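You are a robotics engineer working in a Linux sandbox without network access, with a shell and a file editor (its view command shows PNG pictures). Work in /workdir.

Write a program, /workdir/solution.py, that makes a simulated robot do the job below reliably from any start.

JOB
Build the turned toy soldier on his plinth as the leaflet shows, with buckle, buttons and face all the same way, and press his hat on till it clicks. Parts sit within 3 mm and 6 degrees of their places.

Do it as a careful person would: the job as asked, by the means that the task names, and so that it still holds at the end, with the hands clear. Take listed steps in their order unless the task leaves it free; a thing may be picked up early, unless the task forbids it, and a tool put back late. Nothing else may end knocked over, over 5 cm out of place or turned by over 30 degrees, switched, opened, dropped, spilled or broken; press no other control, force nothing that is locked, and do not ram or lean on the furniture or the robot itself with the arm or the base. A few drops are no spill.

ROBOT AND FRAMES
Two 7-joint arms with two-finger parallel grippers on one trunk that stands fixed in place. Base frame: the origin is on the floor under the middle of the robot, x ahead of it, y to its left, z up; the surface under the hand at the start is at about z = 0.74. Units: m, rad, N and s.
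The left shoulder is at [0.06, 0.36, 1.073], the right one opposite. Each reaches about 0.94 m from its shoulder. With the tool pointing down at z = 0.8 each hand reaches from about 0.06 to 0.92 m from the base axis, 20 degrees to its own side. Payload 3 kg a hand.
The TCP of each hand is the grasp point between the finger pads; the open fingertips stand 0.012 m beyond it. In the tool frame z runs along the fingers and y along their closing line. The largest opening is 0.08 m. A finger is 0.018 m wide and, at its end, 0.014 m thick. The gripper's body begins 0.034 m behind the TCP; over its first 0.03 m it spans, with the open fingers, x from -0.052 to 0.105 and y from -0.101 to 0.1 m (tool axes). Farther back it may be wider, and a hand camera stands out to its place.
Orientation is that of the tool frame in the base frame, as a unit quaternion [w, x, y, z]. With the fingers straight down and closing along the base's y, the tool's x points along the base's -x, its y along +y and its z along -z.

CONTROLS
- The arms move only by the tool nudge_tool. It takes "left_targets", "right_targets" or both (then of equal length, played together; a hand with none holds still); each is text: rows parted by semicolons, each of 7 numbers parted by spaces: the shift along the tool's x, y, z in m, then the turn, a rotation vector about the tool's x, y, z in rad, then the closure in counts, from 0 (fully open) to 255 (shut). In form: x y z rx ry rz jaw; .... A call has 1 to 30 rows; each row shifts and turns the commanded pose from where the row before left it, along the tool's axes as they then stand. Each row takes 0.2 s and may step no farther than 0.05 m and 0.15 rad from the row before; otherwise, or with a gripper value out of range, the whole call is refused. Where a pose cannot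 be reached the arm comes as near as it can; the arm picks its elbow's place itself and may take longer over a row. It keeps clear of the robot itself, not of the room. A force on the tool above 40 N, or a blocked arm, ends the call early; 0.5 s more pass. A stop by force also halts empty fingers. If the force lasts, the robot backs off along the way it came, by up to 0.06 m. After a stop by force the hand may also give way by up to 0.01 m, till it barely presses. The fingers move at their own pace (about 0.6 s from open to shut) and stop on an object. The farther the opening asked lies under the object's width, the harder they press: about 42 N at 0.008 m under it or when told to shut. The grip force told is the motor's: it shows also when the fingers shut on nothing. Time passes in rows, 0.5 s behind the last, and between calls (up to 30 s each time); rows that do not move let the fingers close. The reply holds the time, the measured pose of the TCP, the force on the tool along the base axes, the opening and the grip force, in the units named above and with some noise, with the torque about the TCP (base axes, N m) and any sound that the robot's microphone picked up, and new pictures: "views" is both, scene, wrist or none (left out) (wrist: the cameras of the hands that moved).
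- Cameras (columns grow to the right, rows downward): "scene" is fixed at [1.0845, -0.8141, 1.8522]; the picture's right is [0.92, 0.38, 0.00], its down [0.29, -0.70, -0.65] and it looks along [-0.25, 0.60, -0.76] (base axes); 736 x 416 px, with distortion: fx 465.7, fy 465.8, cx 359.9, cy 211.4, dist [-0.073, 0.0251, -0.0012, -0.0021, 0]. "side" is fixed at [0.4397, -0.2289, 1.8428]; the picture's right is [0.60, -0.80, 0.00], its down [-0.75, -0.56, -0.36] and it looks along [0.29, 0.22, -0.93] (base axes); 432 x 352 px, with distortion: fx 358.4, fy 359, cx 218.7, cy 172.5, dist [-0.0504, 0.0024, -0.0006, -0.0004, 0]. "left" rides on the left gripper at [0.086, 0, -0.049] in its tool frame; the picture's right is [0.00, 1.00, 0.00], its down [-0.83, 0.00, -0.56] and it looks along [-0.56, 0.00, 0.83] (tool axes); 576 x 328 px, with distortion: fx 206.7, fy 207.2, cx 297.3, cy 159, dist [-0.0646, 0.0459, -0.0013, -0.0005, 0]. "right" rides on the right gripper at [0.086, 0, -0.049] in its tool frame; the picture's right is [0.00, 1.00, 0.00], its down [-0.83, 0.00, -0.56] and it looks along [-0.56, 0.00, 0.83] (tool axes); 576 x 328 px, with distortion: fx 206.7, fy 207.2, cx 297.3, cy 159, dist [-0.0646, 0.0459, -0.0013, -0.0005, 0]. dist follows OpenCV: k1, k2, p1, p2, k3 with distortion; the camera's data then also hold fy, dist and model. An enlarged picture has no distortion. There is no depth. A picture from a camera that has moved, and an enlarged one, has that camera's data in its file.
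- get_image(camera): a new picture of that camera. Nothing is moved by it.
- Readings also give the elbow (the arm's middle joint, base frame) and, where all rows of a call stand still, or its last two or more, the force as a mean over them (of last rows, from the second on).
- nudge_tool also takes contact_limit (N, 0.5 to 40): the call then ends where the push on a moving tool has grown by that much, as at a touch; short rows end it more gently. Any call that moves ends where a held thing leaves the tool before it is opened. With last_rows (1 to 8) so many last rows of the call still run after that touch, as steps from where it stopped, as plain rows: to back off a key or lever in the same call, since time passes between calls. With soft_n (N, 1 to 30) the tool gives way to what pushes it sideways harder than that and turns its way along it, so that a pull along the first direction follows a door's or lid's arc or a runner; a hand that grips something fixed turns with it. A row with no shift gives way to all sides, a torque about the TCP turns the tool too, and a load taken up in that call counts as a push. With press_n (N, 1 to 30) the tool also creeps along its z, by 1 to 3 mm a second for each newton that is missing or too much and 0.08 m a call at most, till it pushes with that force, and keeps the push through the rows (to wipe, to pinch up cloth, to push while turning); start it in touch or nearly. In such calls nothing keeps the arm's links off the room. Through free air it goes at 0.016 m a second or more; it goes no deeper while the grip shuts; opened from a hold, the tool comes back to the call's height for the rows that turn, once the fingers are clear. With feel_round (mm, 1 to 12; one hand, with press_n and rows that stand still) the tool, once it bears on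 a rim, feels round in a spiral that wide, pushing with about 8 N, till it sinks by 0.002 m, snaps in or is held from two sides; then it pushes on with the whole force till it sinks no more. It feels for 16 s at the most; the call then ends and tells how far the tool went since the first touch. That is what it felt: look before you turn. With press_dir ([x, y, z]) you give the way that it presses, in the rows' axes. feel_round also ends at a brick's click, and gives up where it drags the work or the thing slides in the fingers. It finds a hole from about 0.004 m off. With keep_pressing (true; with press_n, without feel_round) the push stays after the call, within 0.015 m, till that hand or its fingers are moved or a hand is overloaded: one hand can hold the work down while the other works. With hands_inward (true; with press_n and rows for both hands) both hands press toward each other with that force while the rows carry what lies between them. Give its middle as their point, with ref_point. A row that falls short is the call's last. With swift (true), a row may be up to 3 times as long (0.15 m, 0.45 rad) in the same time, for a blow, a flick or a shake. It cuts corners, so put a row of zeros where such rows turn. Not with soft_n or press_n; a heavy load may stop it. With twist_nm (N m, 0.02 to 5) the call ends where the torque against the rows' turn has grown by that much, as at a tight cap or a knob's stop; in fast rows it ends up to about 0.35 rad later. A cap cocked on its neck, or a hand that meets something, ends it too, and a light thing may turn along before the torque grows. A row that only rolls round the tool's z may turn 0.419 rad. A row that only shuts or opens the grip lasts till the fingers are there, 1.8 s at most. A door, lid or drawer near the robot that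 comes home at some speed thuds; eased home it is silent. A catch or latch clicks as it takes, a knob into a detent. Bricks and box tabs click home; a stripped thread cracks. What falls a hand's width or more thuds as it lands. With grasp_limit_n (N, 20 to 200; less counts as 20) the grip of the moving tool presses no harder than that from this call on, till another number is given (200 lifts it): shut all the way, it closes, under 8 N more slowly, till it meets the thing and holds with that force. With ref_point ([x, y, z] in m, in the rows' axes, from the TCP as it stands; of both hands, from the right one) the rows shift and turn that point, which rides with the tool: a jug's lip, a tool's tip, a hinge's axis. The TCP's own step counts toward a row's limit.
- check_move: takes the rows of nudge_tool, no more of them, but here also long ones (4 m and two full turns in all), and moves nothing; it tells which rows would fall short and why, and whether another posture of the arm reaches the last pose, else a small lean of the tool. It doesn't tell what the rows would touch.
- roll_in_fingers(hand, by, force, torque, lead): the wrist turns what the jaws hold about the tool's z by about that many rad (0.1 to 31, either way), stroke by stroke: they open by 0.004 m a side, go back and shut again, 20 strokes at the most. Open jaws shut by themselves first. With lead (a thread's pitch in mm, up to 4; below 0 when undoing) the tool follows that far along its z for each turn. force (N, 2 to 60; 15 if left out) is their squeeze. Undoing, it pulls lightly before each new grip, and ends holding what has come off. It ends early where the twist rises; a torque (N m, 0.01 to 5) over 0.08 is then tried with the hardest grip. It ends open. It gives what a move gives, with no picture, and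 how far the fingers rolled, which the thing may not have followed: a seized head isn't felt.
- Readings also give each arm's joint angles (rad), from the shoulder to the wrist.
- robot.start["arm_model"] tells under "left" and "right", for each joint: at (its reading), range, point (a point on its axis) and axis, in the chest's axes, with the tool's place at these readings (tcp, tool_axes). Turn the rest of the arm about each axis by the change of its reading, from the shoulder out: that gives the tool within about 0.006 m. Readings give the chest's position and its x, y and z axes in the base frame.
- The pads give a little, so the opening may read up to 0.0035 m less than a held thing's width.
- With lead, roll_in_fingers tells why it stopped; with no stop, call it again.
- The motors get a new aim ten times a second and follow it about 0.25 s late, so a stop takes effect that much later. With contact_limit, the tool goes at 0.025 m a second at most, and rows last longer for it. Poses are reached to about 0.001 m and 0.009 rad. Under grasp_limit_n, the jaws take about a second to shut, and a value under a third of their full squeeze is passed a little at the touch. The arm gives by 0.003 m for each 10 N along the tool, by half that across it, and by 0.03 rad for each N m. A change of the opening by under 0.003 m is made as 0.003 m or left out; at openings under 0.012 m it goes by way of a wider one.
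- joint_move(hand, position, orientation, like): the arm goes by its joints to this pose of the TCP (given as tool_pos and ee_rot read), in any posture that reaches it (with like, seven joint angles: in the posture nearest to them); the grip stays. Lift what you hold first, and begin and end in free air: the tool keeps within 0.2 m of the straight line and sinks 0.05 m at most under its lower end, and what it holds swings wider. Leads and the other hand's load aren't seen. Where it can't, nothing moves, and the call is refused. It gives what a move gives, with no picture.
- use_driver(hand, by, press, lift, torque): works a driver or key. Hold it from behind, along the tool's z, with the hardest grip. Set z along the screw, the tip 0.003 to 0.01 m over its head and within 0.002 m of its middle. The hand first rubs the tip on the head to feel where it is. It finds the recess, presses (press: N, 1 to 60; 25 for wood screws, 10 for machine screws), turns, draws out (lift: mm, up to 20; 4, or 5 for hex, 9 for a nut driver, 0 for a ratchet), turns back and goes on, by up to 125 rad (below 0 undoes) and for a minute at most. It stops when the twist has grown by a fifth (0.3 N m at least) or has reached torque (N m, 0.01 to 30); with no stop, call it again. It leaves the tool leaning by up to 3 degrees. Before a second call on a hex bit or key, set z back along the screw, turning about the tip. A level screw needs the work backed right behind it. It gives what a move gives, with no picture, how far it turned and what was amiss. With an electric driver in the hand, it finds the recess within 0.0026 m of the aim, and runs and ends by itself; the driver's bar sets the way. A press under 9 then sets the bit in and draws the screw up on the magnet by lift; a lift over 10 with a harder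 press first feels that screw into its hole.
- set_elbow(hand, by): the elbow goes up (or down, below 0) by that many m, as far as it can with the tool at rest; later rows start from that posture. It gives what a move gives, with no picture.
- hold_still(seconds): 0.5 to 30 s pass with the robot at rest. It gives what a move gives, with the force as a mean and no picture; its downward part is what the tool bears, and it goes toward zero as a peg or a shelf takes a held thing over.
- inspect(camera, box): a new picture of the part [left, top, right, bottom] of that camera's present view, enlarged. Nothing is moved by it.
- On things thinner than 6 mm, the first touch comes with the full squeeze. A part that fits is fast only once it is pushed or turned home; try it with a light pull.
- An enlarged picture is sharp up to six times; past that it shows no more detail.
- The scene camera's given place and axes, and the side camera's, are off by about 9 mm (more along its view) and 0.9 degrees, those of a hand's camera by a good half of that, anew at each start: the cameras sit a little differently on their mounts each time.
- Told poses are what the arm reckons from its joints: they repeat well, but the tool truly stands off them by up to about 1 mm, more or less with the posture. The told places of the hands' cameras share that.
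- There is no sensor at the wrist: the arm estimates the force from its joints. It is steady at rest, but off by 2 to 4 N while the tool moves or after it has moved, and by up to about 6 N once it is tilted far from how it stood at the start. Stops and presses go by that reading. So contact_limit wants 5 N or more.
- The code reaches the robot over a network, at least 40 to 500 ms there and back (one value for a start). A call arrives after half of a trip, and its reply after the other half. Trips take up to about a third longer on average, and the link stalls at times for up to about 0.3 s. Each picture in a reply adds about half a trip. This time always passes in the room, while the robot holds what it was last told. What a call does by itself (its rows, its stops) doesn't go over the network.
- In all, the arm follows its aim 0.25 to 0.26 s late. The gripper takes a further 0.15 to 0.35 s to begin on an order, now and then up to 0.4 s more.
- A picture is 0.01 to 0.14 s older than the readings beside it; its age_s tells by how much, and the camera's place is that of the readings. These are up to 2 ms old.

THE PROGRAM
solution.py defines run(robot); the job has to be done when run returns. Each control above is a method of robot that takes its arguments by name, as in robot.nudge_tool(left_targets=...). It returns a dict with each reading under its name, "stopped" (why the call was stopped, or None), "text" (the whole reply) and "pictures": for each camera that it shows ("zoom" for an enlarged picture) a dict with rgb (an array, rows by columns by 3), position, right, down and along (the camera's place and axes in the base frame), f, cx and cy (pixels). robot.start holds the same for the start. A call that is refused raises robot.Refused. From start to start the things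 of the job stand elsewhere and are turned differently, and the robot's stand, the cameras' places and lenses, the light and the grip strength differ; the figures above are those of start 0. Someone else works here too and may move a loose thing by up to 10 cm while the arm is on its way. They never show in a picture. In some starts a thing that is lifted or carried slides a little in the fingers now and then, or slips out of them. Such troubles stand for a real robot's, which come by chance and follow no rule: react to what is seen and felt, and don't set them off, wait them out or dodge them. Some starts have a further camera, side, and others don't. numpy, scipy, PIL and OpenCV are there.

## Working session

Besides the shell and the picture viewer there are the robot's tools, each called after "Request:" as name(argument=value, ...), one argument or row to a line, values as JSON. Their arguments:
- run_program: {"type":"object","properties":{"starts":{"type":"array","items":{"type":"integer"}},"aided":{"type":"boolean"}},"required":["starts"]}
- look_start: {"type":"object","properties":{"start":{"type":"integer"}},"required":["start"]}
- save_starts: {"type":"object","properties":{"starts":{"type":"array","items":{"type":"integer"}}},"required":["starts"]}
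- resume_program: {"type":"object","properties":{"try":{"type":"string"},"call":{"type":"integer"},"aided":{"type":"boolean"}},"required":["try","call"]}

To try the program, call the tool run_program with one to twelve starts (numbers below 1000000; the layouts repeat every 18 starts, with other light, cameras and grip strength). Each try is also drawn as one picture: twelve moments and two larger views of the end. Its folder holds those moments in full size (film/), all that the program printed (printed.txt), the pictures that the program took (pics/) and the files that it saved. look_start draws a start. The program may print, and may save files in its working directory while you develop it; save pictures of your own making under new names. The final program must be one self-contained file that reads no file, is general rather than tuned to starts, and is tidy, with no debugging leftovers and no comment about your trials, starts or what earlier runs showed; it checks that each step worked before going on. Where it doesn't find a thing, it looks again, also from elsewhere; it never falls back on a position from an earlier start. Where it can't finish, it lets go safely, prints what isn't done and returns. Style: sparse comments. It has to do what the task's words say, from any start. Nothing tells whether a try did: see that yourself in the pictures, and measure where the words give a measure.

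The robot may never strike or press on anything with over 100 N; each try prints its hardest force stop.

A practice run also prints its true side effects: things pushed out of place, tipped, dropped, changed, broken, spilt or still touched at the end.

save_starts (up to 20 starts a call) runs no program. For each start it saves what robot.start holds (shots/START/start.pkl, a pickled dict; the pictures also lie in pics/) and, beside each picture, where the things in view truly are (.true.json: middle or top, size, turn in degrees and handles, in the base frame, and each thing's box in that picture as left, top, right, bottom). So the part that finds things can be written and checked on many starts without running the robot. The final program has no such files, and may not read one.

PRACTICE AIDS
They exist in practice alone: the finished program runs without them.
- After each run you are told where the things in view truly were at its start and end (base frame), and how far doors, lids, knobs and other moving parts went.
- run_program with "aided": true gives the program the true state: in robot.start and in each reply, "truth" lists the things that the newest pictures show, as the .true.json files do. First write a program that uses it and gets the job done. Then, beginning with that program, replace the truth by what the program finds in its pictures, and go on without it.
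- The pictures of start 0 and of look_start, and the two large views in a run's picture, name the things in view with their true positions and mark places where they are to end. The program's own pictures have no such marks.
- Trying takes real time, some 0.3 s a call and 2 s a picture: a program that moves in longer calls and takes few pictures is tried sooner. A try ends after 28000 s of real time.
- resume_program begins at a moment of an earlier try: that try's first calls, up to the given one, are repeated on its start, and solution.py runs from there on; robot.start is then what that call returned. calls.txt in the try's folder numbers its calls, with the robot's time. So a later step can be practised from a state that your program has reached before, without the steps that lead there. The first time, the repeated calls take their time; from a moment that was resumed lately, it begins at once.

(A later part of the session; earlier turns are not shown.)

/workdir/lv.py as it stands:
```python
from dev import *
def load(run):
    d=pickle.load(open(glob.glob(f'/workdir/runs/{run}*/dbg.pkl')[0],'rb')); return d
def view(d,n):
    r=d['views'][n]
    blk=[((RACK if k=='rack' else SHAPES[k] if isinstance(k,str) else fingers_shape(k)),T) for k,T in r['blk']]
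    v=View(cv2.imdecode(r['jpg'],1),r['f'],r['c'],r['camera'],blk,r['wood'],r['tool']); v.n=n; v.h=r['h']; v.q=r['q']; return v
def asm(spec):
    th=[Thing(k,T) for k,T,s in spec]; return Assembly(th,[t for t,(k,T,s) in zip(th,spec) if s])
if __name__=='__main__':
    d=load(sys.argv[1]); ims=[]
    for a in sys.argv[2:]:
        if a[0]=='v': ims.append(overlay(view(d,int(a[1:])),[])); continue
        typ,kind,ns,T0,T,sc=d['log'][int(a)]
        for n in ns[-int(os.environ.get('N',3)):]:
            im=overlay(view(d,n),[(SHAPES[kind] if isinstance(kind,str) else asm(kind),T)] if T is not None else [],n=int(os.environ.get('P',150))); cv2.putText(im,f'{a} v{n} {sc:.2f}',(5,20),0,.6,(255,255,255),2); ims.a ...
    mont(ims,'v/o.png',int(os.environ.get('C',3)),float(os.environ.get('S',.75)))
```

Request:
run_program(
  starts=[0,11,2,5],
)

```text
start 0: the program ran to its end; ended at 1250 s after 912 calls; force stops 0; side effects: none; picture: runs/016_start0/film.png
truly, at the start (base frame, m): dowelled plinth middle [0.694, 0.064, 0.787], turned 148.0 degrees; boot middle [0.618, 0.276, 0.762], turned -117.0 degrees; trouser leg middle [0.615, 0.342, 0.766], turned 70.0 degrees; boot middle [0.633, 0.473, 0.753], turned 121.0 degrees; trouser leg middle [0.82, 0.458, 0.751], turned 0.0 degrees; coat skirt middle [0.747, 0.203, 0.768], turned -88.0 degrees; belt middle [0.759, 0.39, 0.753], turned -120.0 degrees; buttoned chest middle [0.889, 0.418, 0.77], turned 75.0 degrees; shoulder yoke middle [0.734, 0.46, 0.751], turned -169.0 degrees; arm middle [0.895, -0.366, 0.749], turned 145.0 degrees; arm middle [0.795, -0.172, 0.758], turned -146.0 degrees; painted head middle [0.652, -0.212, 0.774], turned 152.0 degrees; hat brim middle [0.657,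 -0.343, 0.759], turned -93.0 degrees; plume middle [0.82, -0.3, 0.768], turned 102.0 degrees; tall hat middle [0.757, -0.383, 0.766], turned 172.0 degrees; soldier head board middle [0.736, -0.261, 0.758], turned -93.0 degrees
truly, at the end (base frame, m): dowelled plinth middle [0.695, 0.064, 0.787], turned 146.0 degrees; boot middle [0.706, 0.057, 0.775], turned -150.0 degrees; trouser leg middle [0.706, 0.057, 0.805], turned 7.0 degrees; boot middle [0.684, 0.072, 0.775], turned -99.0 degrees; trouser leg middle [0.684, 0.072, 0.805], turned -174.0 degrees; coat skirt middle [0.695, 0.065, 0.841], turned -34.0 degrees; belt middle [0.695, 0.064, 0.844], turned -34.0 degrees; buttoned chest middle [0.695, 0.065, 0.874], turned -34.0 degrees; shoulder yoke middle [0.696, 0.065, 0.902], turned 146.0 degrees; arm middle [0.666, 0.085, 0.876], turned 22.0 degrees; arm middle [0.726, 0.044, 0.876], turned -178.0 degrees; painted head middle [0.696, 0.065, 0.925], turned -34.0 degrees; hat brim middle [0.697, 0.065, 0.936], turned -37.0 degrees; plume middle [0.696, 0.065, 0.98], turned 128.0 degrees; tall hat middle [0.696, 0.065, 0.956], turned -161.0 degrees
Looking again: the chest is not where it was
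Looking again: the plinth is not where it was
Looking again: the head does not sit in the fingers as it should
done 14 clock 1250 real 1080 cpu 177 views 212

start 11: the program ran to its end; ended at 1058 s after 747 calls; force stops 0; side effects: none; picture: runs/016_start11/film.png
truly, at the start (base frame, m): dowelled plinth middle [0.674, -0.078, 0.787], turned -53.0 degrees; boot middle [0.576, 0.126, 0.751], turned -89.0 degrees; trouser leg middle [0.738, 0.34, 0.751], turned 171.0 degrees; boot middle [0.639, 0.371, 0.753], turned -163.0 degrees; trouser leg middle [0.67, 0.24, 0.766], turned 14.0 degrees; coat skirt middle [0.7, 0.098, 0.768], turned 108.0 degrees; belt middle [0.614, 0.252, 0.753], turned -92.0 degrees; buttoned chest middle [0.844, 0.132, 0.774], turned -105.0 degrees; shoulder yoke middle [0.858, 0.234, 0.76], turned -107.0 degrees; arm middle [0.794, -0.217, 0.754], turned 20.0 degrees; arm middle [0.779, -0.299, 0.757], turned -93.0 degrees; painted head middle [0.584, -0.382, 0.77], turned -98.0 degrees; hat brim middle [0.665, -0.443, 0.759], turned -90.0 degrees; plume middle [0.768, -0.382, 0.768], turned -7.0 degrees; tall hat middle [0.694, -0.515, 0.757], turned -90.0 degrees; soldier body board middle [0.73, 0.193, 0.744], turned -93.0 degrees
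truly, at the end (base frame, m): dowelled plinth middle [0.672, -0.074, 0.787], turned -52.0 degrees; boot middle [0.681, -0.084, 0.775], turned -44.0 degrees; trouser leg middle [0.665, -0.063, 0.805], turned 134.0 degrees; boot middle [0.664, -0.063, 0.775], turned -55.0 degrees; trouser leg middle [0.68, -0.085, 0.805], turned 75.0 degrees; coat skirt middle [0.672, -0.074, 0.841], turned 128.0 degrees; belt middle [0.673, -0.074, 0.844], turned -52.0 degrees; buttoned chest middle [0.673, -0.074, 0.874], turned -52.0 degrees; shoulder yoke middle [0.673, -0.074, 0.902], turned -53.0 degrees; arm middle [0.695, -0.103, 0.876], turned -130.0 degrees; arm middle [0.651, -0.045, 0.876], turned 5.0 degrees; painted head middle [0.674, -0.075, 0.925], turned -53.0 degrees; hat brim middle [0.674, -0.075, 0.936], turned -46.0 degrees; plume middle [0.674, -0.075, 0.98], turned 2.0 degrees; tall hat middle [0.674, -0.075, 0.956], turned -52.0 degrees
Looking again: stopped in row 9 (left hand): the held thing left the tool; the commanded pose is now the measured one
done 14 clock 1058 real 892 cpu 157 views 172

start 2: the program ran to its end; ended at 1068 s after 764 calls; force stops 0; side effects: none; picture: runs/016_start2/film.png
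truly, at the start (base frame, m): dowelled plinth middle [0.724, -0.02, 0.787], turned -90.0 degrees; boot middle [0.641, 0.154, 0.762], turned -63.0 degrees; trouser leg middle [0.767, 0.341, 0.766], turned 116.0 degrees; boot middle [0.637, 0.235, 0.762], turned 149.0 degrees; trouser leg middle [0.638, 0.421, 0.757], turned -114.0 degrees; coat skirt middle [0.727, 0.163, 0.768], turned -87.0 degrees; belt middle [0.758, 0.273, 0.753], turned -115.0 degrees; buttoned chest middle [0.904, 0.244, 0.765], turned -95.0 degrees; shoulder yoke middle [0.855, 0.354, 0.76], turned -163.0 degrees; arm middle [0.93, -0.305, 0.748], turned -122.0 degrees; arm middle [0.857, -0.184, 0.755], turned -167.0 degrees; painted head middle [0.611, -0.177, 0.774], turned -41.0 degrees; hat brim middle [0.665, -0.393, 0.759], turned -90.0 degrees; plume middle [0.753, -0.327, 0.768], turned 81.0 degrees; tall hat middle [0.777, -0.377, 0.766], turned -114.0 degrees; soldier head board middle [0.74, -0.308, 0.758], turned -90.0 degrees
truly, at the end (base frame, m): dowelled plinth middle [0.724, -0.021, 0.787], turned -91.0 degrees; boot middle [0.724, -0.034, 0.775], turned -100.0 degrees; trouser leg middle [0.724, -0.035, 0.805], turned 129.0 degrees; boot middle [0.725, -0.008, 0.775], turned -115.0 degrees; trouser leg middle [0.725, -0.007, 0.805], turned -99.0 degrees; coat skirt middle [0.725, -0.021, 0.841], turned -91.0 degrees; belt middle [0.725, -0.021, 0.844], turned -91.0 degrees; buttoned chest middle [0.725, -0.02, 0.874], turned -91.0 degrees; shoulder yoke middle [0.725, -0.02, 0.902], turned -91.0 degrees; arm middle [0.726, 0.016, 0.876], turned 57.0 degrees; arm middle [0.725, -0.057, 0.876], turned -139.0 degrees; painted head middle [0.725, -0.02, 0.925], turned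 -91.0 degrees; hat brim middle [0.726, -0.02, 0.936], turned -107.0 degrees; plume middle [0.726, -0.02, 0.98], turned 97.0 degrees; tall hat middle [0.725, -0.02, 0.956], turned -73.0 degrees
done 14 clock 1068 real 929 cpu 151 views 168

start 5: the program ran to its end; ended at 1273 s after 915 calls; force stops 0; side effects: none; picture: runs/016_start5/film.png
truly, at the start (base frame, m): dowelled plinth middle [0.707, -0.02, 0.787], turned 158.0 degrees; boot middle [0.574, 0.195, 0.753], turned -12.0 degrees; trouser leg middle [0.861, 0.303, 0.766], turned -107.0 degrees; boot middle [0.624, 0.337, 0.762], turned 93.0 degrees; trouser leg middle [0.635, 0.397, 0.757], turned -94.0 degrees; coat skirt middle [0.6, 0.115, 0.765], turned 114.0 degrees; belt middle [0.758, 0.323, 0.753], turned -118.0 degrees; buttoned chest middle [0.827, 0.196, 0.774], turned 3.0 degrees; shoulder yoke middle [0.864, 0.399, 0.751], turned -153.0 degrees; arm middle [0.889, -0.33, 0.755], turned -79.0 degrees; arm middle [0.897, -0.371, 0.753], turned -122.0 degrees; painted head middle [0.566, -0.2, 0.765], turned 33.0 degrees; hat brim middle [0.674, -0.39, 0.759], turned -88.0 degrees; plume middle [0.787, -0.43, 0.768], turned 28.0 degrees; tall hat middle [0.787, -0.298, 0.766], turned 169.0 degrees; soldier body board middle [0.746, 0.236, 0.744], turned -89.0 degrees
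truly, at the end (base frame, m): dowelled plinth middle [0.703, -0.02, 0.787], turned 158.0 degrees; boot middle [0.716, -0.024, 0.775], turned 2.0 degrees; trouser leg middle [0.716, -0.024, 0.805], turned 30.0 degrees; boot middle [0.691, -0.015, 0.775], turned -135.0 degrees; trouser leg middle [0.691, -0.015, 0.805], turned -154.0 degrees; coat skirt middle [0.703, -0.02, 0.841], turned 157.0 degrees; belt middle [0.704, -0.019, 0.844], turned -23.0 degrees; buttoned chest middle [0.704, -0.02, 0.874], turned -24.0 degrees; shoulder yoke middle [0.704, -0.02, 0.902], turned 154.0 degrees; arm middle [0.67, -0.004, 0.876], turned 52.0 degrees; arm middle [0.736, -0.035, 0.876], turned -148.0 degrees; painted head middle [0.704, -0.02, 0.925], turned -26.0 degrees; hat brim middle [0.704, -0.019, 0.936], turned -81.0 degrees; plume middle [0.704, -0.02, 0.98], turned 94.0 degrees; tall hat middle [0.704, -0.02, 0.956], turned -174.0 degrees
Looking again: stopped (left hand): the held thing left the tool; the commanded pose is now the measured one
Looking again: stopped in row 3 (left hand): the held thing left the tool; the commanded pose is now the measured one
Looking again: stopped in row 3 (right hand): the held thing left the tool; the commanded pose is now the measured one
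done 14 clock 1273 real 1086 cpu 189 views 212
```

```bash
cd /workdir; for s in 0 11 2 5; do echo == $s; grep "TEXT\|STOP\|TROUBLE\|seat error\|ONWARD" runs/016_start$s/log.txt | cut -c1-110 | awk '/seat error/{printf "%s %s/%s/%s; ", $4,$5,$6,$7; next}{print ""; print}' | grep -v '^$'; done; grep -A14 "push_home hat" runs/016_start2/log.txt | cut -c1-220
```

```text
== 0
boot 0.2/-0.3/0.4; boot 0.5/-0.2/0.5; leg 0.3/-0.2/0.3; leg 0.1/-0.1/0.5; 
 394.4   STOP left stopped in row 9 (left hand): the force on the tool changed by as much as was asked; the co
skirt 0.4/0.1/0.5; belt 0.4/0.3/0.2; 
 484.8 TROUBLE the chest is not where it was
chest 0.8/0.8/2.0; yoke 0.7/0.5/0.5; 
 701.8 TROUBLE the plinth is not where it was
 703.0 ONWARD (np.float64(7.728515621849487), array([ 682.7, -498.3,  743.7]))
arm 0.4/0.3/0.1; arm 1.2/-0.2/0.6; 
 963.7 TROUBLE the head does not sit in the fingers as it should
 965.3 TROUBLE the head does not sit in the fingers as it should
 965.3 ONWARD (np.float64(0.018718255549556247), array([ 665., -210.,  750.]))
head 0.3/0.6/0.3; brim 0.2/0.5/0.2; 
1176.9   TEXT heard: snap
hat 0.8/1.1/0.3; plume 0.3/0.0/0.4; 
== 11
boot 0.3/-0.4/0.5; boot 0.8/0.3/0.5; 
 272.6   STOP left stopped in row 9 (left hand): the force on the tool changed by as much as was asked; the co
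leg 0.6/-0.5/0.1; leg 1.3/0.3/0.9; skirt 0.2/-0.5/0.5; 
 477.2   STOP left stopped in row 9 (left hand): the held thing left the tool; the commanded pose is now the m
 477.2 TROUBLE stopped in row 9 (left hand): the held thing left the tool; the commanded pose is now the measu
belt 0.5/-0.1/0.3; chest 0.3/0.5/0.3; yoke 0.1/-0.2/0.6; arm 0.3/-0.7/0.2; arm 0.8/-0.2/0.1; head 0.2/1.0/0.7; brim 0.1/-0.2/0.1; 
 987.5   TEXT heard: snap
hat 0.7/1.0/0.1; plume 0.3/0.2/0.1; 
== 2
boot 0.1/-0.3/0.3; boot 0.2/-0.1/0.4; leg 2.0/0.8/1.4; leg 0.5/-0.6/0.1; 
 329.4   STOP left stopped in row 9 (left hand): the force on the tool changed by as much as was asked; the co
leg 1.6/0.6/1.4; skirt 0.6/-0.1/0.5; belt 0.2/0.3/0.3; chest 0.4/0.5/1.5; yoke 0.7/0.3/0.5; arm 0.9/-0.3/0.5; 
 780.9 ONWARD (np.float64(0.13202385155575808), array([725.3,  15.4, 841.1]))
arm 1.2/-0.8/0.2; head 0.6/1.2/0.5; brim 0.4/0.2/0.3; 
 997.9   TEXT heard: snap
hat 0.6/1.0/0.2; plume 0.4/0.4/0.4; 
== 5
boot 0.5/-0.3/0.3; 
 177.2   STOP left stopped (left hand): the held thing left the tool; the commanded pose is now the measured o
 177.2 TROUBLE stopped (left hand): the held thing left the tool; the commanded pose is now the measured one
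 239.7   STOP left stopped in row 3 (left hand): the held thing left the tool; the commanded pose is now the m
 239.7 TROUBLE stopped in row 3 (left hand): the held thing left the tool; the commanded pose is now the measu
boot 1.0/0.0/0.3; leg 0.5/0.1/0.3; leg 0.2/0.3/0.3; 
 500.1 ONWARD (np.float64(0.07409507060423899), array([702.5, -19.7, 822.3]))
skirt 0.4/0.6/2.7; belt 0.3/0.3/0.4; chest 1.3/0.3/1.5; yoke 0.9/0.3/0.3; 
 874.1   STOP right stopped in row 3 (right hand): the held thing left the tool; the commanded pose is now the
 874.1 TROUBLE stopped in row 3 (right hand): the held thing left the tool; the commanded pose is now the meas
arm 1.0/0.4/0.0; arm 0.9/0.0/0.5; head 0.3/0.1/0.3; brim 0.2/0.8/0.1; 
1202.9   STOP right stopped in row 15 (right hand): the force on the tool changed by as much as was asked; the
1202.9   TEXT heard: snap
hat 0.1/1.3/0.2; plume 0.5/0.1/0.2; 
 993.3 push_home hat
 994.5   glide {'step': 0.002, 'contact_limit': 8} tcp [726.3 -21.6 972.1] miss d [0.4 0.2 0.8] r [-0.1  0.  -0.3] F [ 1.4 -0.5  4. ] w 41.3
 997.9   TEXT heard: snap
 997.9   glide {'step': 0.001, 'contact_limit': 20} tcp [727.1 -21.8 968.4] miss d [ 1.2 -0.  10.6] r [ 0.2 -0.3 -0.3] F [ 0.6  0.  18.8] w 41.1
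1000.5   glide {'step': 0.001, 'contact_limit': 36} tcp [727.8 -21.8 967.3] miss d [ 1.9 -0.  19.4] r [ 0.2 -0.6 -0.3] F [-1.6 -2.2 32.7] w 41.1
1001.3 let_go
1004.2   open 49 -> 49.1
1007.2 check_seat hat hat
1010.8   measure 258 soldier [158] 0.67 d [ 1.1 -0.5  0.1] r [0.  0.  0.9]
1010.8   measure 259 hat [158] 0.85 d [-0.5  0.2  1. ] r [ 0.1 -0.2 -1. ]
1010.8   seat error hat 0.6 1.0 0.2
1010.8 do_step plume
1010.8 study plume
1015.0   pin 260 plume [159] 0.70 [ 753.1 -328.2  769.7] tilt 0.2 yaw 0.0
1021.9   pin 261 plume [159, 160] 0.65 [ 753.2 -328.1  769.7] tilt 0.2 yaw -1.6
```

View /workdir/runs/016_start5/film.png

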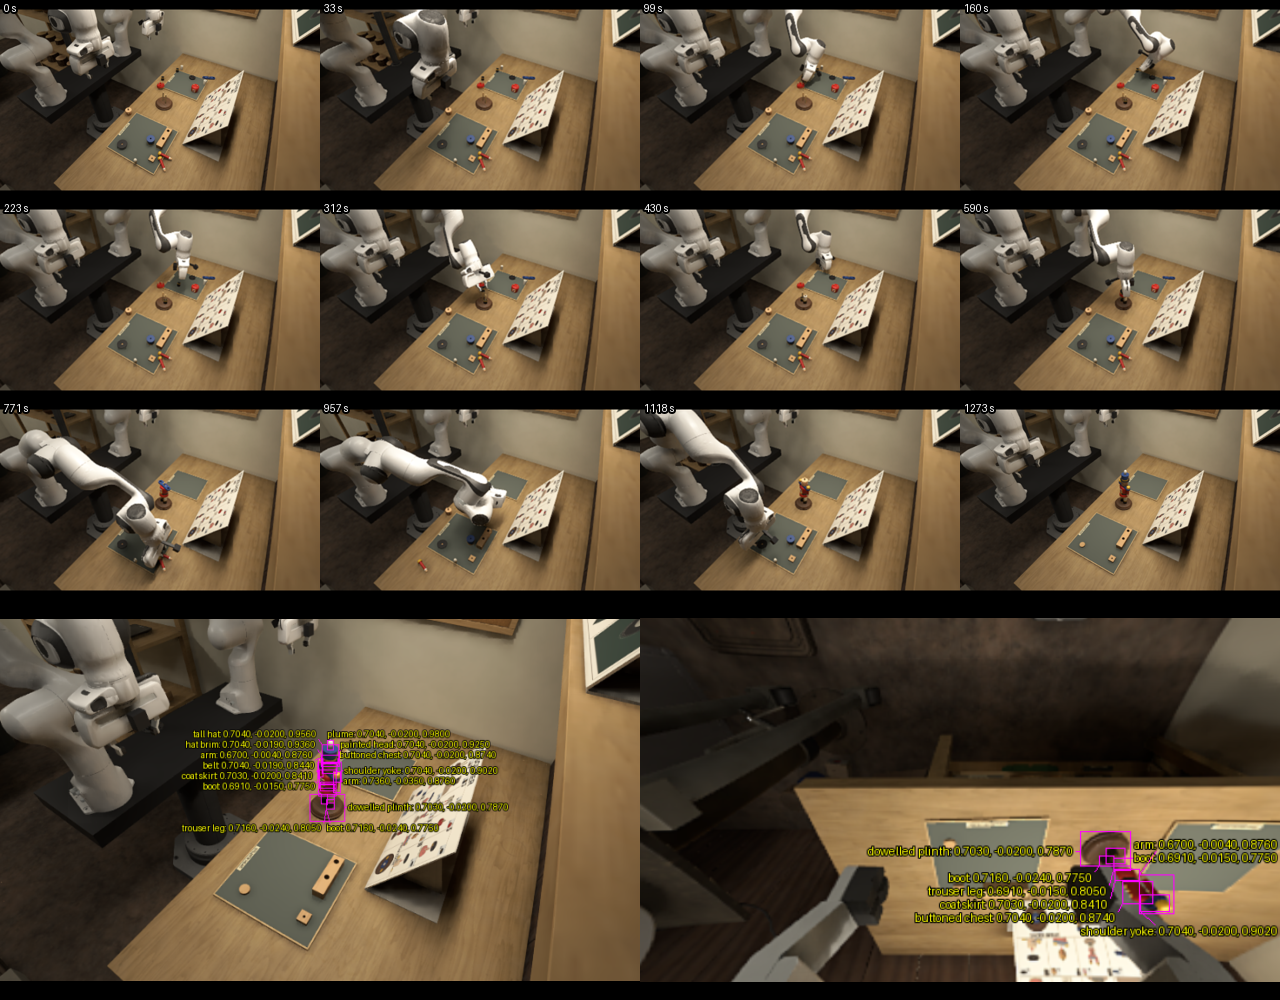

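```bash
cd /workdir; c() { cut -c1-175; }; grep -B5 -A2 "394.4   STOP" runs/016_start0/log.txt | c; grep -B4 -A1 "272.6   STOP" runs/016_start11/log.txt | c;  grep -B4 -A1 "329.4   STOP" runs/016_start2/log.txt | c; grep -B3 "484.8 TROUB" runs/016_start0/log.txt | c;  grep -B4 "701.8 TROUB" runs/016_start0/log.txt | c; grep -B22 "963.7 TROUB" runs/016_start0/log.txt | c; grep -B6 "477.2   STOP" runs/016_start11/log.txt | c
```

```text
 381.9 locate_guide skirt
 386.6   measure 77 soldier [65, 66] 0.70 d [ 0.4  0.1 -0.7] r [ 0.  -0.2  0.1]
 386.6   measure 78 soldier [65, 66] 0.57 d [ 0.  -0.   0.1] r [ 0.  -0.   0.1]
 390.5   measure 79 skirt [67] 0.91 d [-0.1 -0.   0. ] r [0.1 0.  0.1]
 392.1   homed [0.4 0.1 0.1] F [-0.1 -0.7  0.6]
 394.4   STOP left stopped in row 9 (left hand): the force on the tool changed by as much as was asked; the commanded pose now lies on the row's line, as far along as the tool
 394.4   glide {'step': 0.001, 'contact_limit': 6} tcp [694.4  63.7 845. ] miss d [-0.7 -0.5  4.4] r [-0.   0.  -0.2] F [-0.3 -1.3  0.3] w 54.6
 396.5 locate_guide skirt
 267.7   measure 53 leg [49] 0.46 d [-0.6  0.   0.3] r [0.4 5.4 0.1]
 267.7   measure 54 leg [49] 0.35 d [ 2.4 -0.1  0.1] r [-0.2 12.3  0.1]
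 267.7   measure 55 leg [49] 0.29 d [ 1.3  0.1 -0.2] r [0.1 1.3 0. ]
 269.9   homed [ 0.1 -0.5 -0.2] F [ 0.4  0.5 -0.3]
 272.6   STOP left stopped in row 9 (left hand): the force on the tool changed by as much as was asked; the commanded pose now lies on the row's line, as far along as the tool
 272.6   glide {'step': 0.001, 'contact_limit': 6} tcp [682.  -87.8 851.3] miss d [0.2 0.2 3.3] r [-0.  -0.3 -0.1] F [-0.7 -0.5 -0.3] w 21.3
 320.4   measure 68 soldier [59, 60] 0.72 d [-0.  -0.3 -0.8] r [-0.1  0.1  0.6]
 320.4   measure 69 soldier [59, 60] 0.65 d [-0.   0.1 -0. ] r [-0.  -0.  -0.3]
 324.3   measure 70 leg [61] 0.77 d [-0.   0.   0.1] r [-0.   0.2  0. ]
 326.8   homed [-0.1  0.4 -0.3] F [-1.3 -0.3 -0.6]
 329.4   STOP left stopped in row 9 (left hand): the force on the tool changed by as much as was asked; the commanded pose now lies on the row's line, as far along as the tool
 329.4   glide {'step': 0.001, 'contact_limit': 6} tcp [722.5  -8.8 852.2] miss d [ 0.9 -0.3  3.7] r [ 0.4  0.  -0. ] F [-0.7 -0.4  0.4] w 22.4
 481.5 do_step chest
 481.5 study chest
 484.8   pin 105 chest [82] 0.01 [895.9 419.9 765.5] tilt 7.1 yaw -162.0
 484.8 TROUBLE the chest is not where it was
 692.3   measure 150 arm [118] 0.36 d [-2.  -0.1  3. ] r [-0.  -2.9 -0.5]
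 692.3   measure 151 arm [118] 0.24 d [ 0.6 -0.1 -1.7] r [-0.1  7.5  0.2]
 696.5 locate_guide arm
 701.8   measure 152 soldier [119, 120] 0.00 d [0. 0. 0.] r [0. 0. 0.]
 701.8 TROUBLE the plinth is not where it was
 935.0   pin 199 head [156, 157] 0.59 [ 653.5 -211.4  774.6] tilt 0.1 yaw 153.5
 941.5   pin 200 head [156, 157, 158] 0.58 [ 653.3 -211.5  774.6] tilt 0.0 yaw 152.3
 941.5 PLAN right head cost 0.39 rough False w 39 open 49 toolz [-0.42, -0.27, -0.87] -> [0.44, 0.23, -0.87] end [696.2  63.2 900.8]
 941.5 grasp head
 947.7   open 49 -> 49.1
 951.5   measure 201 head [159] 0.82 d [-0.5 -0.1  1. ] r [ 0.   0.1 -0. ]
 951.5   measure 202 head [159] 0.82 d [0. 0. 0.] r [ 0.  0. -0.]
 953.8   homed [ 0.2 -0.4  0.1] F [ 1.1  1.  -0.6]
 955.3   glide {'step': 0.003, 'contact_limit': 7} tcp [ 655.4 -210.3  776.9] miss d [0.1 0.1 0.4] r [ 0.2 -0.   0.3] F [ 1.6  0.  -0.9] w 49.1
 957.1   glide {'step': 0.0012, 'contact_limit': 7} tcp [ 653.3 -212.8  771.7] miss d [ 0.2 -0.1  0.4] r [ 0.3 -0.   0.3] F [ 0.9  0.2 -0.5] w 49.1
 958.1   measure 203 head [159, 160] 0.79 d [-0.1 -0.1 -0.1] r [-0.1  0.1 -0.1]
 958.1   measure 204 head [160] 0.75 d [ 0.1  0.1 -0. ] r [-0.  0. -0.]
 960.0   open 0 -> 38.2
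 962.7 start_on head
 963.7   measure 205 head [161] 0.00 d [0. 0. 0.] r [0. 0. 0.]
 963.7   measure 206 head [161] 0.00 d [0. 0. 0.] r [0. 0. 0.]
 963.7   measure 207 head [161] 0.00 d [0. 0. 0.] r [0. 0. 0.]
 963.7   measure 208 head [161] 0.00 d [0. 0. 0.] r [0. 0. 0.]
 963.7   measure 209 head [161] 0.00 d [0. 0. 0.] r [0. 0. 0.]
 963.7   measure 210 head [161] 0.00 d [0. 0. 0.] r [0. 0. 0.]
 963.7   measure 211 head [161] 0.00 d [0. 0. 0.] r [0. 0. 0.]
 963.7   measure 212 head [161] 0.00 d [0. 0. 0.] r [0. 0. 0.]
 963.7 TROUBLE the head does not sit in the fingers as it should
 464.3   measure 104 belt [77] 0.31 d [ 2.7  0.  -0.9] r [ 0.2  5.7 -0.3]
 464.3   measure 105 belt [77] 0.19 d [ 1.   0.  -0.6] r [ 0.2 -1.4 -0. ]
 464.3   measure 106 belt [77] 0.24 d [ 3.  -0.1 -2. ] r [ 0.2  4.1 -0.4]
 468.5 locate_guide belt
 473.6   measure 107 soldier [78, 79] 0.83 d [-0.  -0.6 -0.5] r [ 0.  -0.1 -0.4]
 473.6   measure 108 soldier [78, 79] 0.93 d [ 0.  -0.  -0.1] r [-0.  0. -0.]
 477.2   STOP left stopped in row 9 (left hand): the held thing left the tool; the commanded pose is now the measured one
```

```bash
cd /workdir; grep "measure 14[3-9] arm\|measure 1[34][0-9] " runs/016_start0/log.txt | tail -12| cut -c1-120; S=.7 python3 lv.py 016_start0 105 150 152 203 205 v162 79
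```

```text
 660.4   measure 136 soldier [113] 0.73 d [ 0.7 -0.7 -0. ] r [-0.   0.   0.5]
 660.4   measure 137 yoke [113] 0.97 d [ 0.   0.7 -0.5] r [-0.3 -0.3 -0.3]
 681.4   measure 140 arm [116] 0.86 d [0.1 0.2 0.4] r [ 0.2  0.2 -0.1]
 681.4   measure 141 arm [116] 0.86 d [0. 0. 0.] r [ 0.  0. -0.]
 687.0   measure 142 arm [116, 117] 0.86 d [ 0.  -0.1 -0.1] r [0.3 0.3 0. ]
 687.0   measure 143 arm [117] 0.86 d [ 0.  -0.1  0. ] r [0. 0. 0.]
 692.3   measure 144 arm [118] 0.44 d [-0.5  0.2 -0.4] r [-0.  -0.1  0. ]
 692.3   measure 145 arm [118] 0.90 d [ 0.1  0.3 -0.4] r [-0.2  0.7  0.6]
 692.3   measure 146 arm [118] 0.90 d [-0.8  0.3  1.8] r [-0.2 -5.2  0.6]
 692.3   measure 147 arm [118] 0.89 d [ 1.3  0.3 -2.3] r [-0.2  6.6  0.6]
 692.3   measure 148 arm [118] 0.89 d [-3.6  0.3  4.7] r [ -0.2 -12.1   0.6]
 692.3   measure 149 arm [118] 0.90 d [ 4.2  0.3 -5.4] r [-0.2 13.5  0.6]
```

View /workdir/v/o.png

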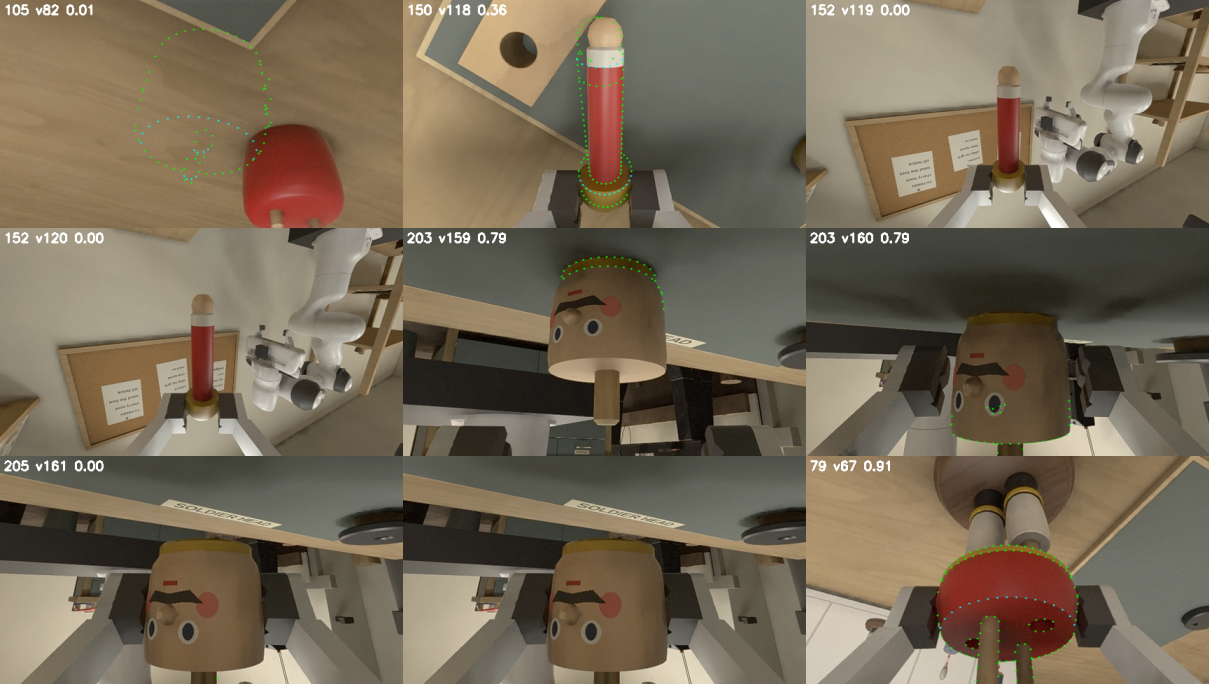

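```bash
cd /workdir; f() { grep -v "measure\|glide\|homed\|  open" | cut -c1-150; }; awk '$1>=477 && $1<=560 || /^      (belt)/' runs/016_start11/log.txt | f | head -24; echo; awk '$1>=160 && $1<=275 || /^      (boot)/' runs/016_start5/log.txt | f | head -50;  awk '$1>=715 && $1<=935 || /^      (arm)/' runs/016_start5/log.txt | f | tail -42
```

```text
      belt 0.77 [615.8 251.8 752.9] tilt 2 
 477.2 regain
 477.2 free_hands
 479.6 scan
 501.5 find_plinth
 501.5 take_stock
 501.5   wall 0.5760000000000013 
 501.5 check_seat belt belt
 507.9   seat error belt 0.5 -0.1 0.3
 507.9 do_step chest
 507.9 study chest
 516.9   pin 111 chest [93] 0.55 [844.9 132.8 774.1] tilt 1.0 yaw -105.0
 525.5   pin 112 chest [93, 95] 0.59 [844.3 132.5 774.3] tilt 0.1 yaw -105.0
 535.1   pin 113 chest [93, 95, 97] 0.60 [844.5 132.4 774.2] tilt 0.2 yaw -105.1
 535.1   pin 114 yoke [94, 96, 98] 0.91 [858.4 234.  760.3] tilt 0.1 yaw 73.3
 535.1 PLAN left chest cost 0.12 rough False w 52 open 62 toolz [0.17, -0.05, -0.98] -> [0.14, 0.11, -0.98] end [671.  -73.3 849.3]
 535.1 grasp chest

      boot 0.49 [573.5 194.5 751. ] tilt 0 
      boot 0.49 [625.3 336.9 759.5] tilt 3 
 171.5 start_on boot
 177.2 regain
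 177.2 free_hands
 179.5 scan
 201.1 find_plinth
 201.1 take_stock
 201.1   wall 0.6280000000000013 
      boot 0.50 [709.8 186.1 763.7] tilt 1
 201.1 do_step boot
 201.1 study boot
 212.9   pin 34 boot [50] 0.73 [709.2 186.4 761.5] tilt 0.2 yaw 8.2
 219.6   pin 35 boot [50, 51] 0.80 [708.9 186.3 761.9] tilt 0.2 yaw 6.3
 219.6 PLAN left boot cost 0.31 rough False w 24 open 31 toolz [0.09, 0.63, -0.77] -> [0.59, -0.24, -0.77] end [692.8 -14.6 763.4]
 219.6 grasp boot
 239.7 regain
 239.7 free_hands
 242.2 scan
 260.0 find_plinth
 260.0 take_stock
 260.0   wall 0.6280000000000013 
      boot 0.59 [711.  186.4 760.9] tilt 1
 260.0 do_step boot
 260.0 study boot
 270.5   pin 40 boot [66] 0.74 [709.8 186.6 761.6] tilt 0.1 yaw 18.1
 737.3 do_step arm
 737.3 study arm
 746.3   pin 161 arm [131] 0.72 [ 890.1 -331.3  754.7] tilt 80.3 yaw -80.9
 753.0   pin 162 arm [131, 133] 0.79 [ 888.6 -331.4  755.8] tilt 80.0 yaw -81.4
 753.0   pin 163 arm [132, 134] 0.44 [ 896.  -372.6  751.7] tilt 82.0 yaw -125.5
 753.0 PLAN right arm None
 753.0 shift arm
 753.0 PLAN right arm cost 1.79 rough True w 13 open 20 toolz [0.33, 0.15, -0.93] -> [0.41, -0.11, -0.91] end [ 699.7 -534.5  748.4]
 753.0 grasp arm
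 782.0 set_down
 790.3 let_go
 794.3 do_step arm
 794.3 study arm
 800.5   pin 168 arm [137] 0.84 [ 895.4 -372.   753.5] tilt 75.0 yaw -126.2
 807.1   pin 169 arm [137, 138] 0.80 [ 895.6 -371.9  754. ] tilt 76.1 yaw -124.9
 807.1 PLAN right arm None
 807.1 shift arm
 807.1 PLAN right arm cost 1.86 rough True w 13 open 20 toolz [0.21, -0.19, -0.96] -> [0.42, 0.07, -0.91] end [ 715.4 -249.   757.4]
 807.1 grasp arm
 829.8 set_down
 838.6 let_go
 842.7 do_step arm
 842.7 study arm
 847.2   pin 174 arm [141] 0.87 [ 681.  -254.   758.3] tilt 85.3 yaw -80.2
 854.1   pin 175 arm [141, 142] 0.82 [ 681.  -254.   758.3] tilt 85.4 yaw -80.5
 854.1 PLAN right arm cost 1.06 rough False w 21 open 28 toolz [0.09, 0.02, -1.0] -> [-0.36, 0.91, -0.17] end [735.9 -34.1 845.3]
 854.1 grasp arm
 874.1 regain
 874.1 free_hands
 876.4 scan
 893.9 find_plinth
 893.9 take_stock
 893.9   wall 0.6280000000000013 
      arm 1.00 [ 665.6 -525.5  751.6] tilt 85 
      arm 0.86 [ 678.9 -255.6  756.1] tilt 86
 893.9 do_step arm
 893.9 study arm
 903.3   pin 180 arm [157] 0.81 [ 679.2 -254.3  755.8] tilt 86.5 yaw -81.5
 910.3   pin 181 arm [157, 158] 0.80 [ 677.5 -255.3  758.3] tilt 85.4 yaw -81.3
 910.3 PLAN right arm cost 1.09 rough False w 21 open 28 toolz [0.1, -0.03, -0.99] -> [-0.36, 0.91, -0.17] end [735.9 -34.1 845.3]
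 910.3 grasp arm
 929.9 start_on arm
```

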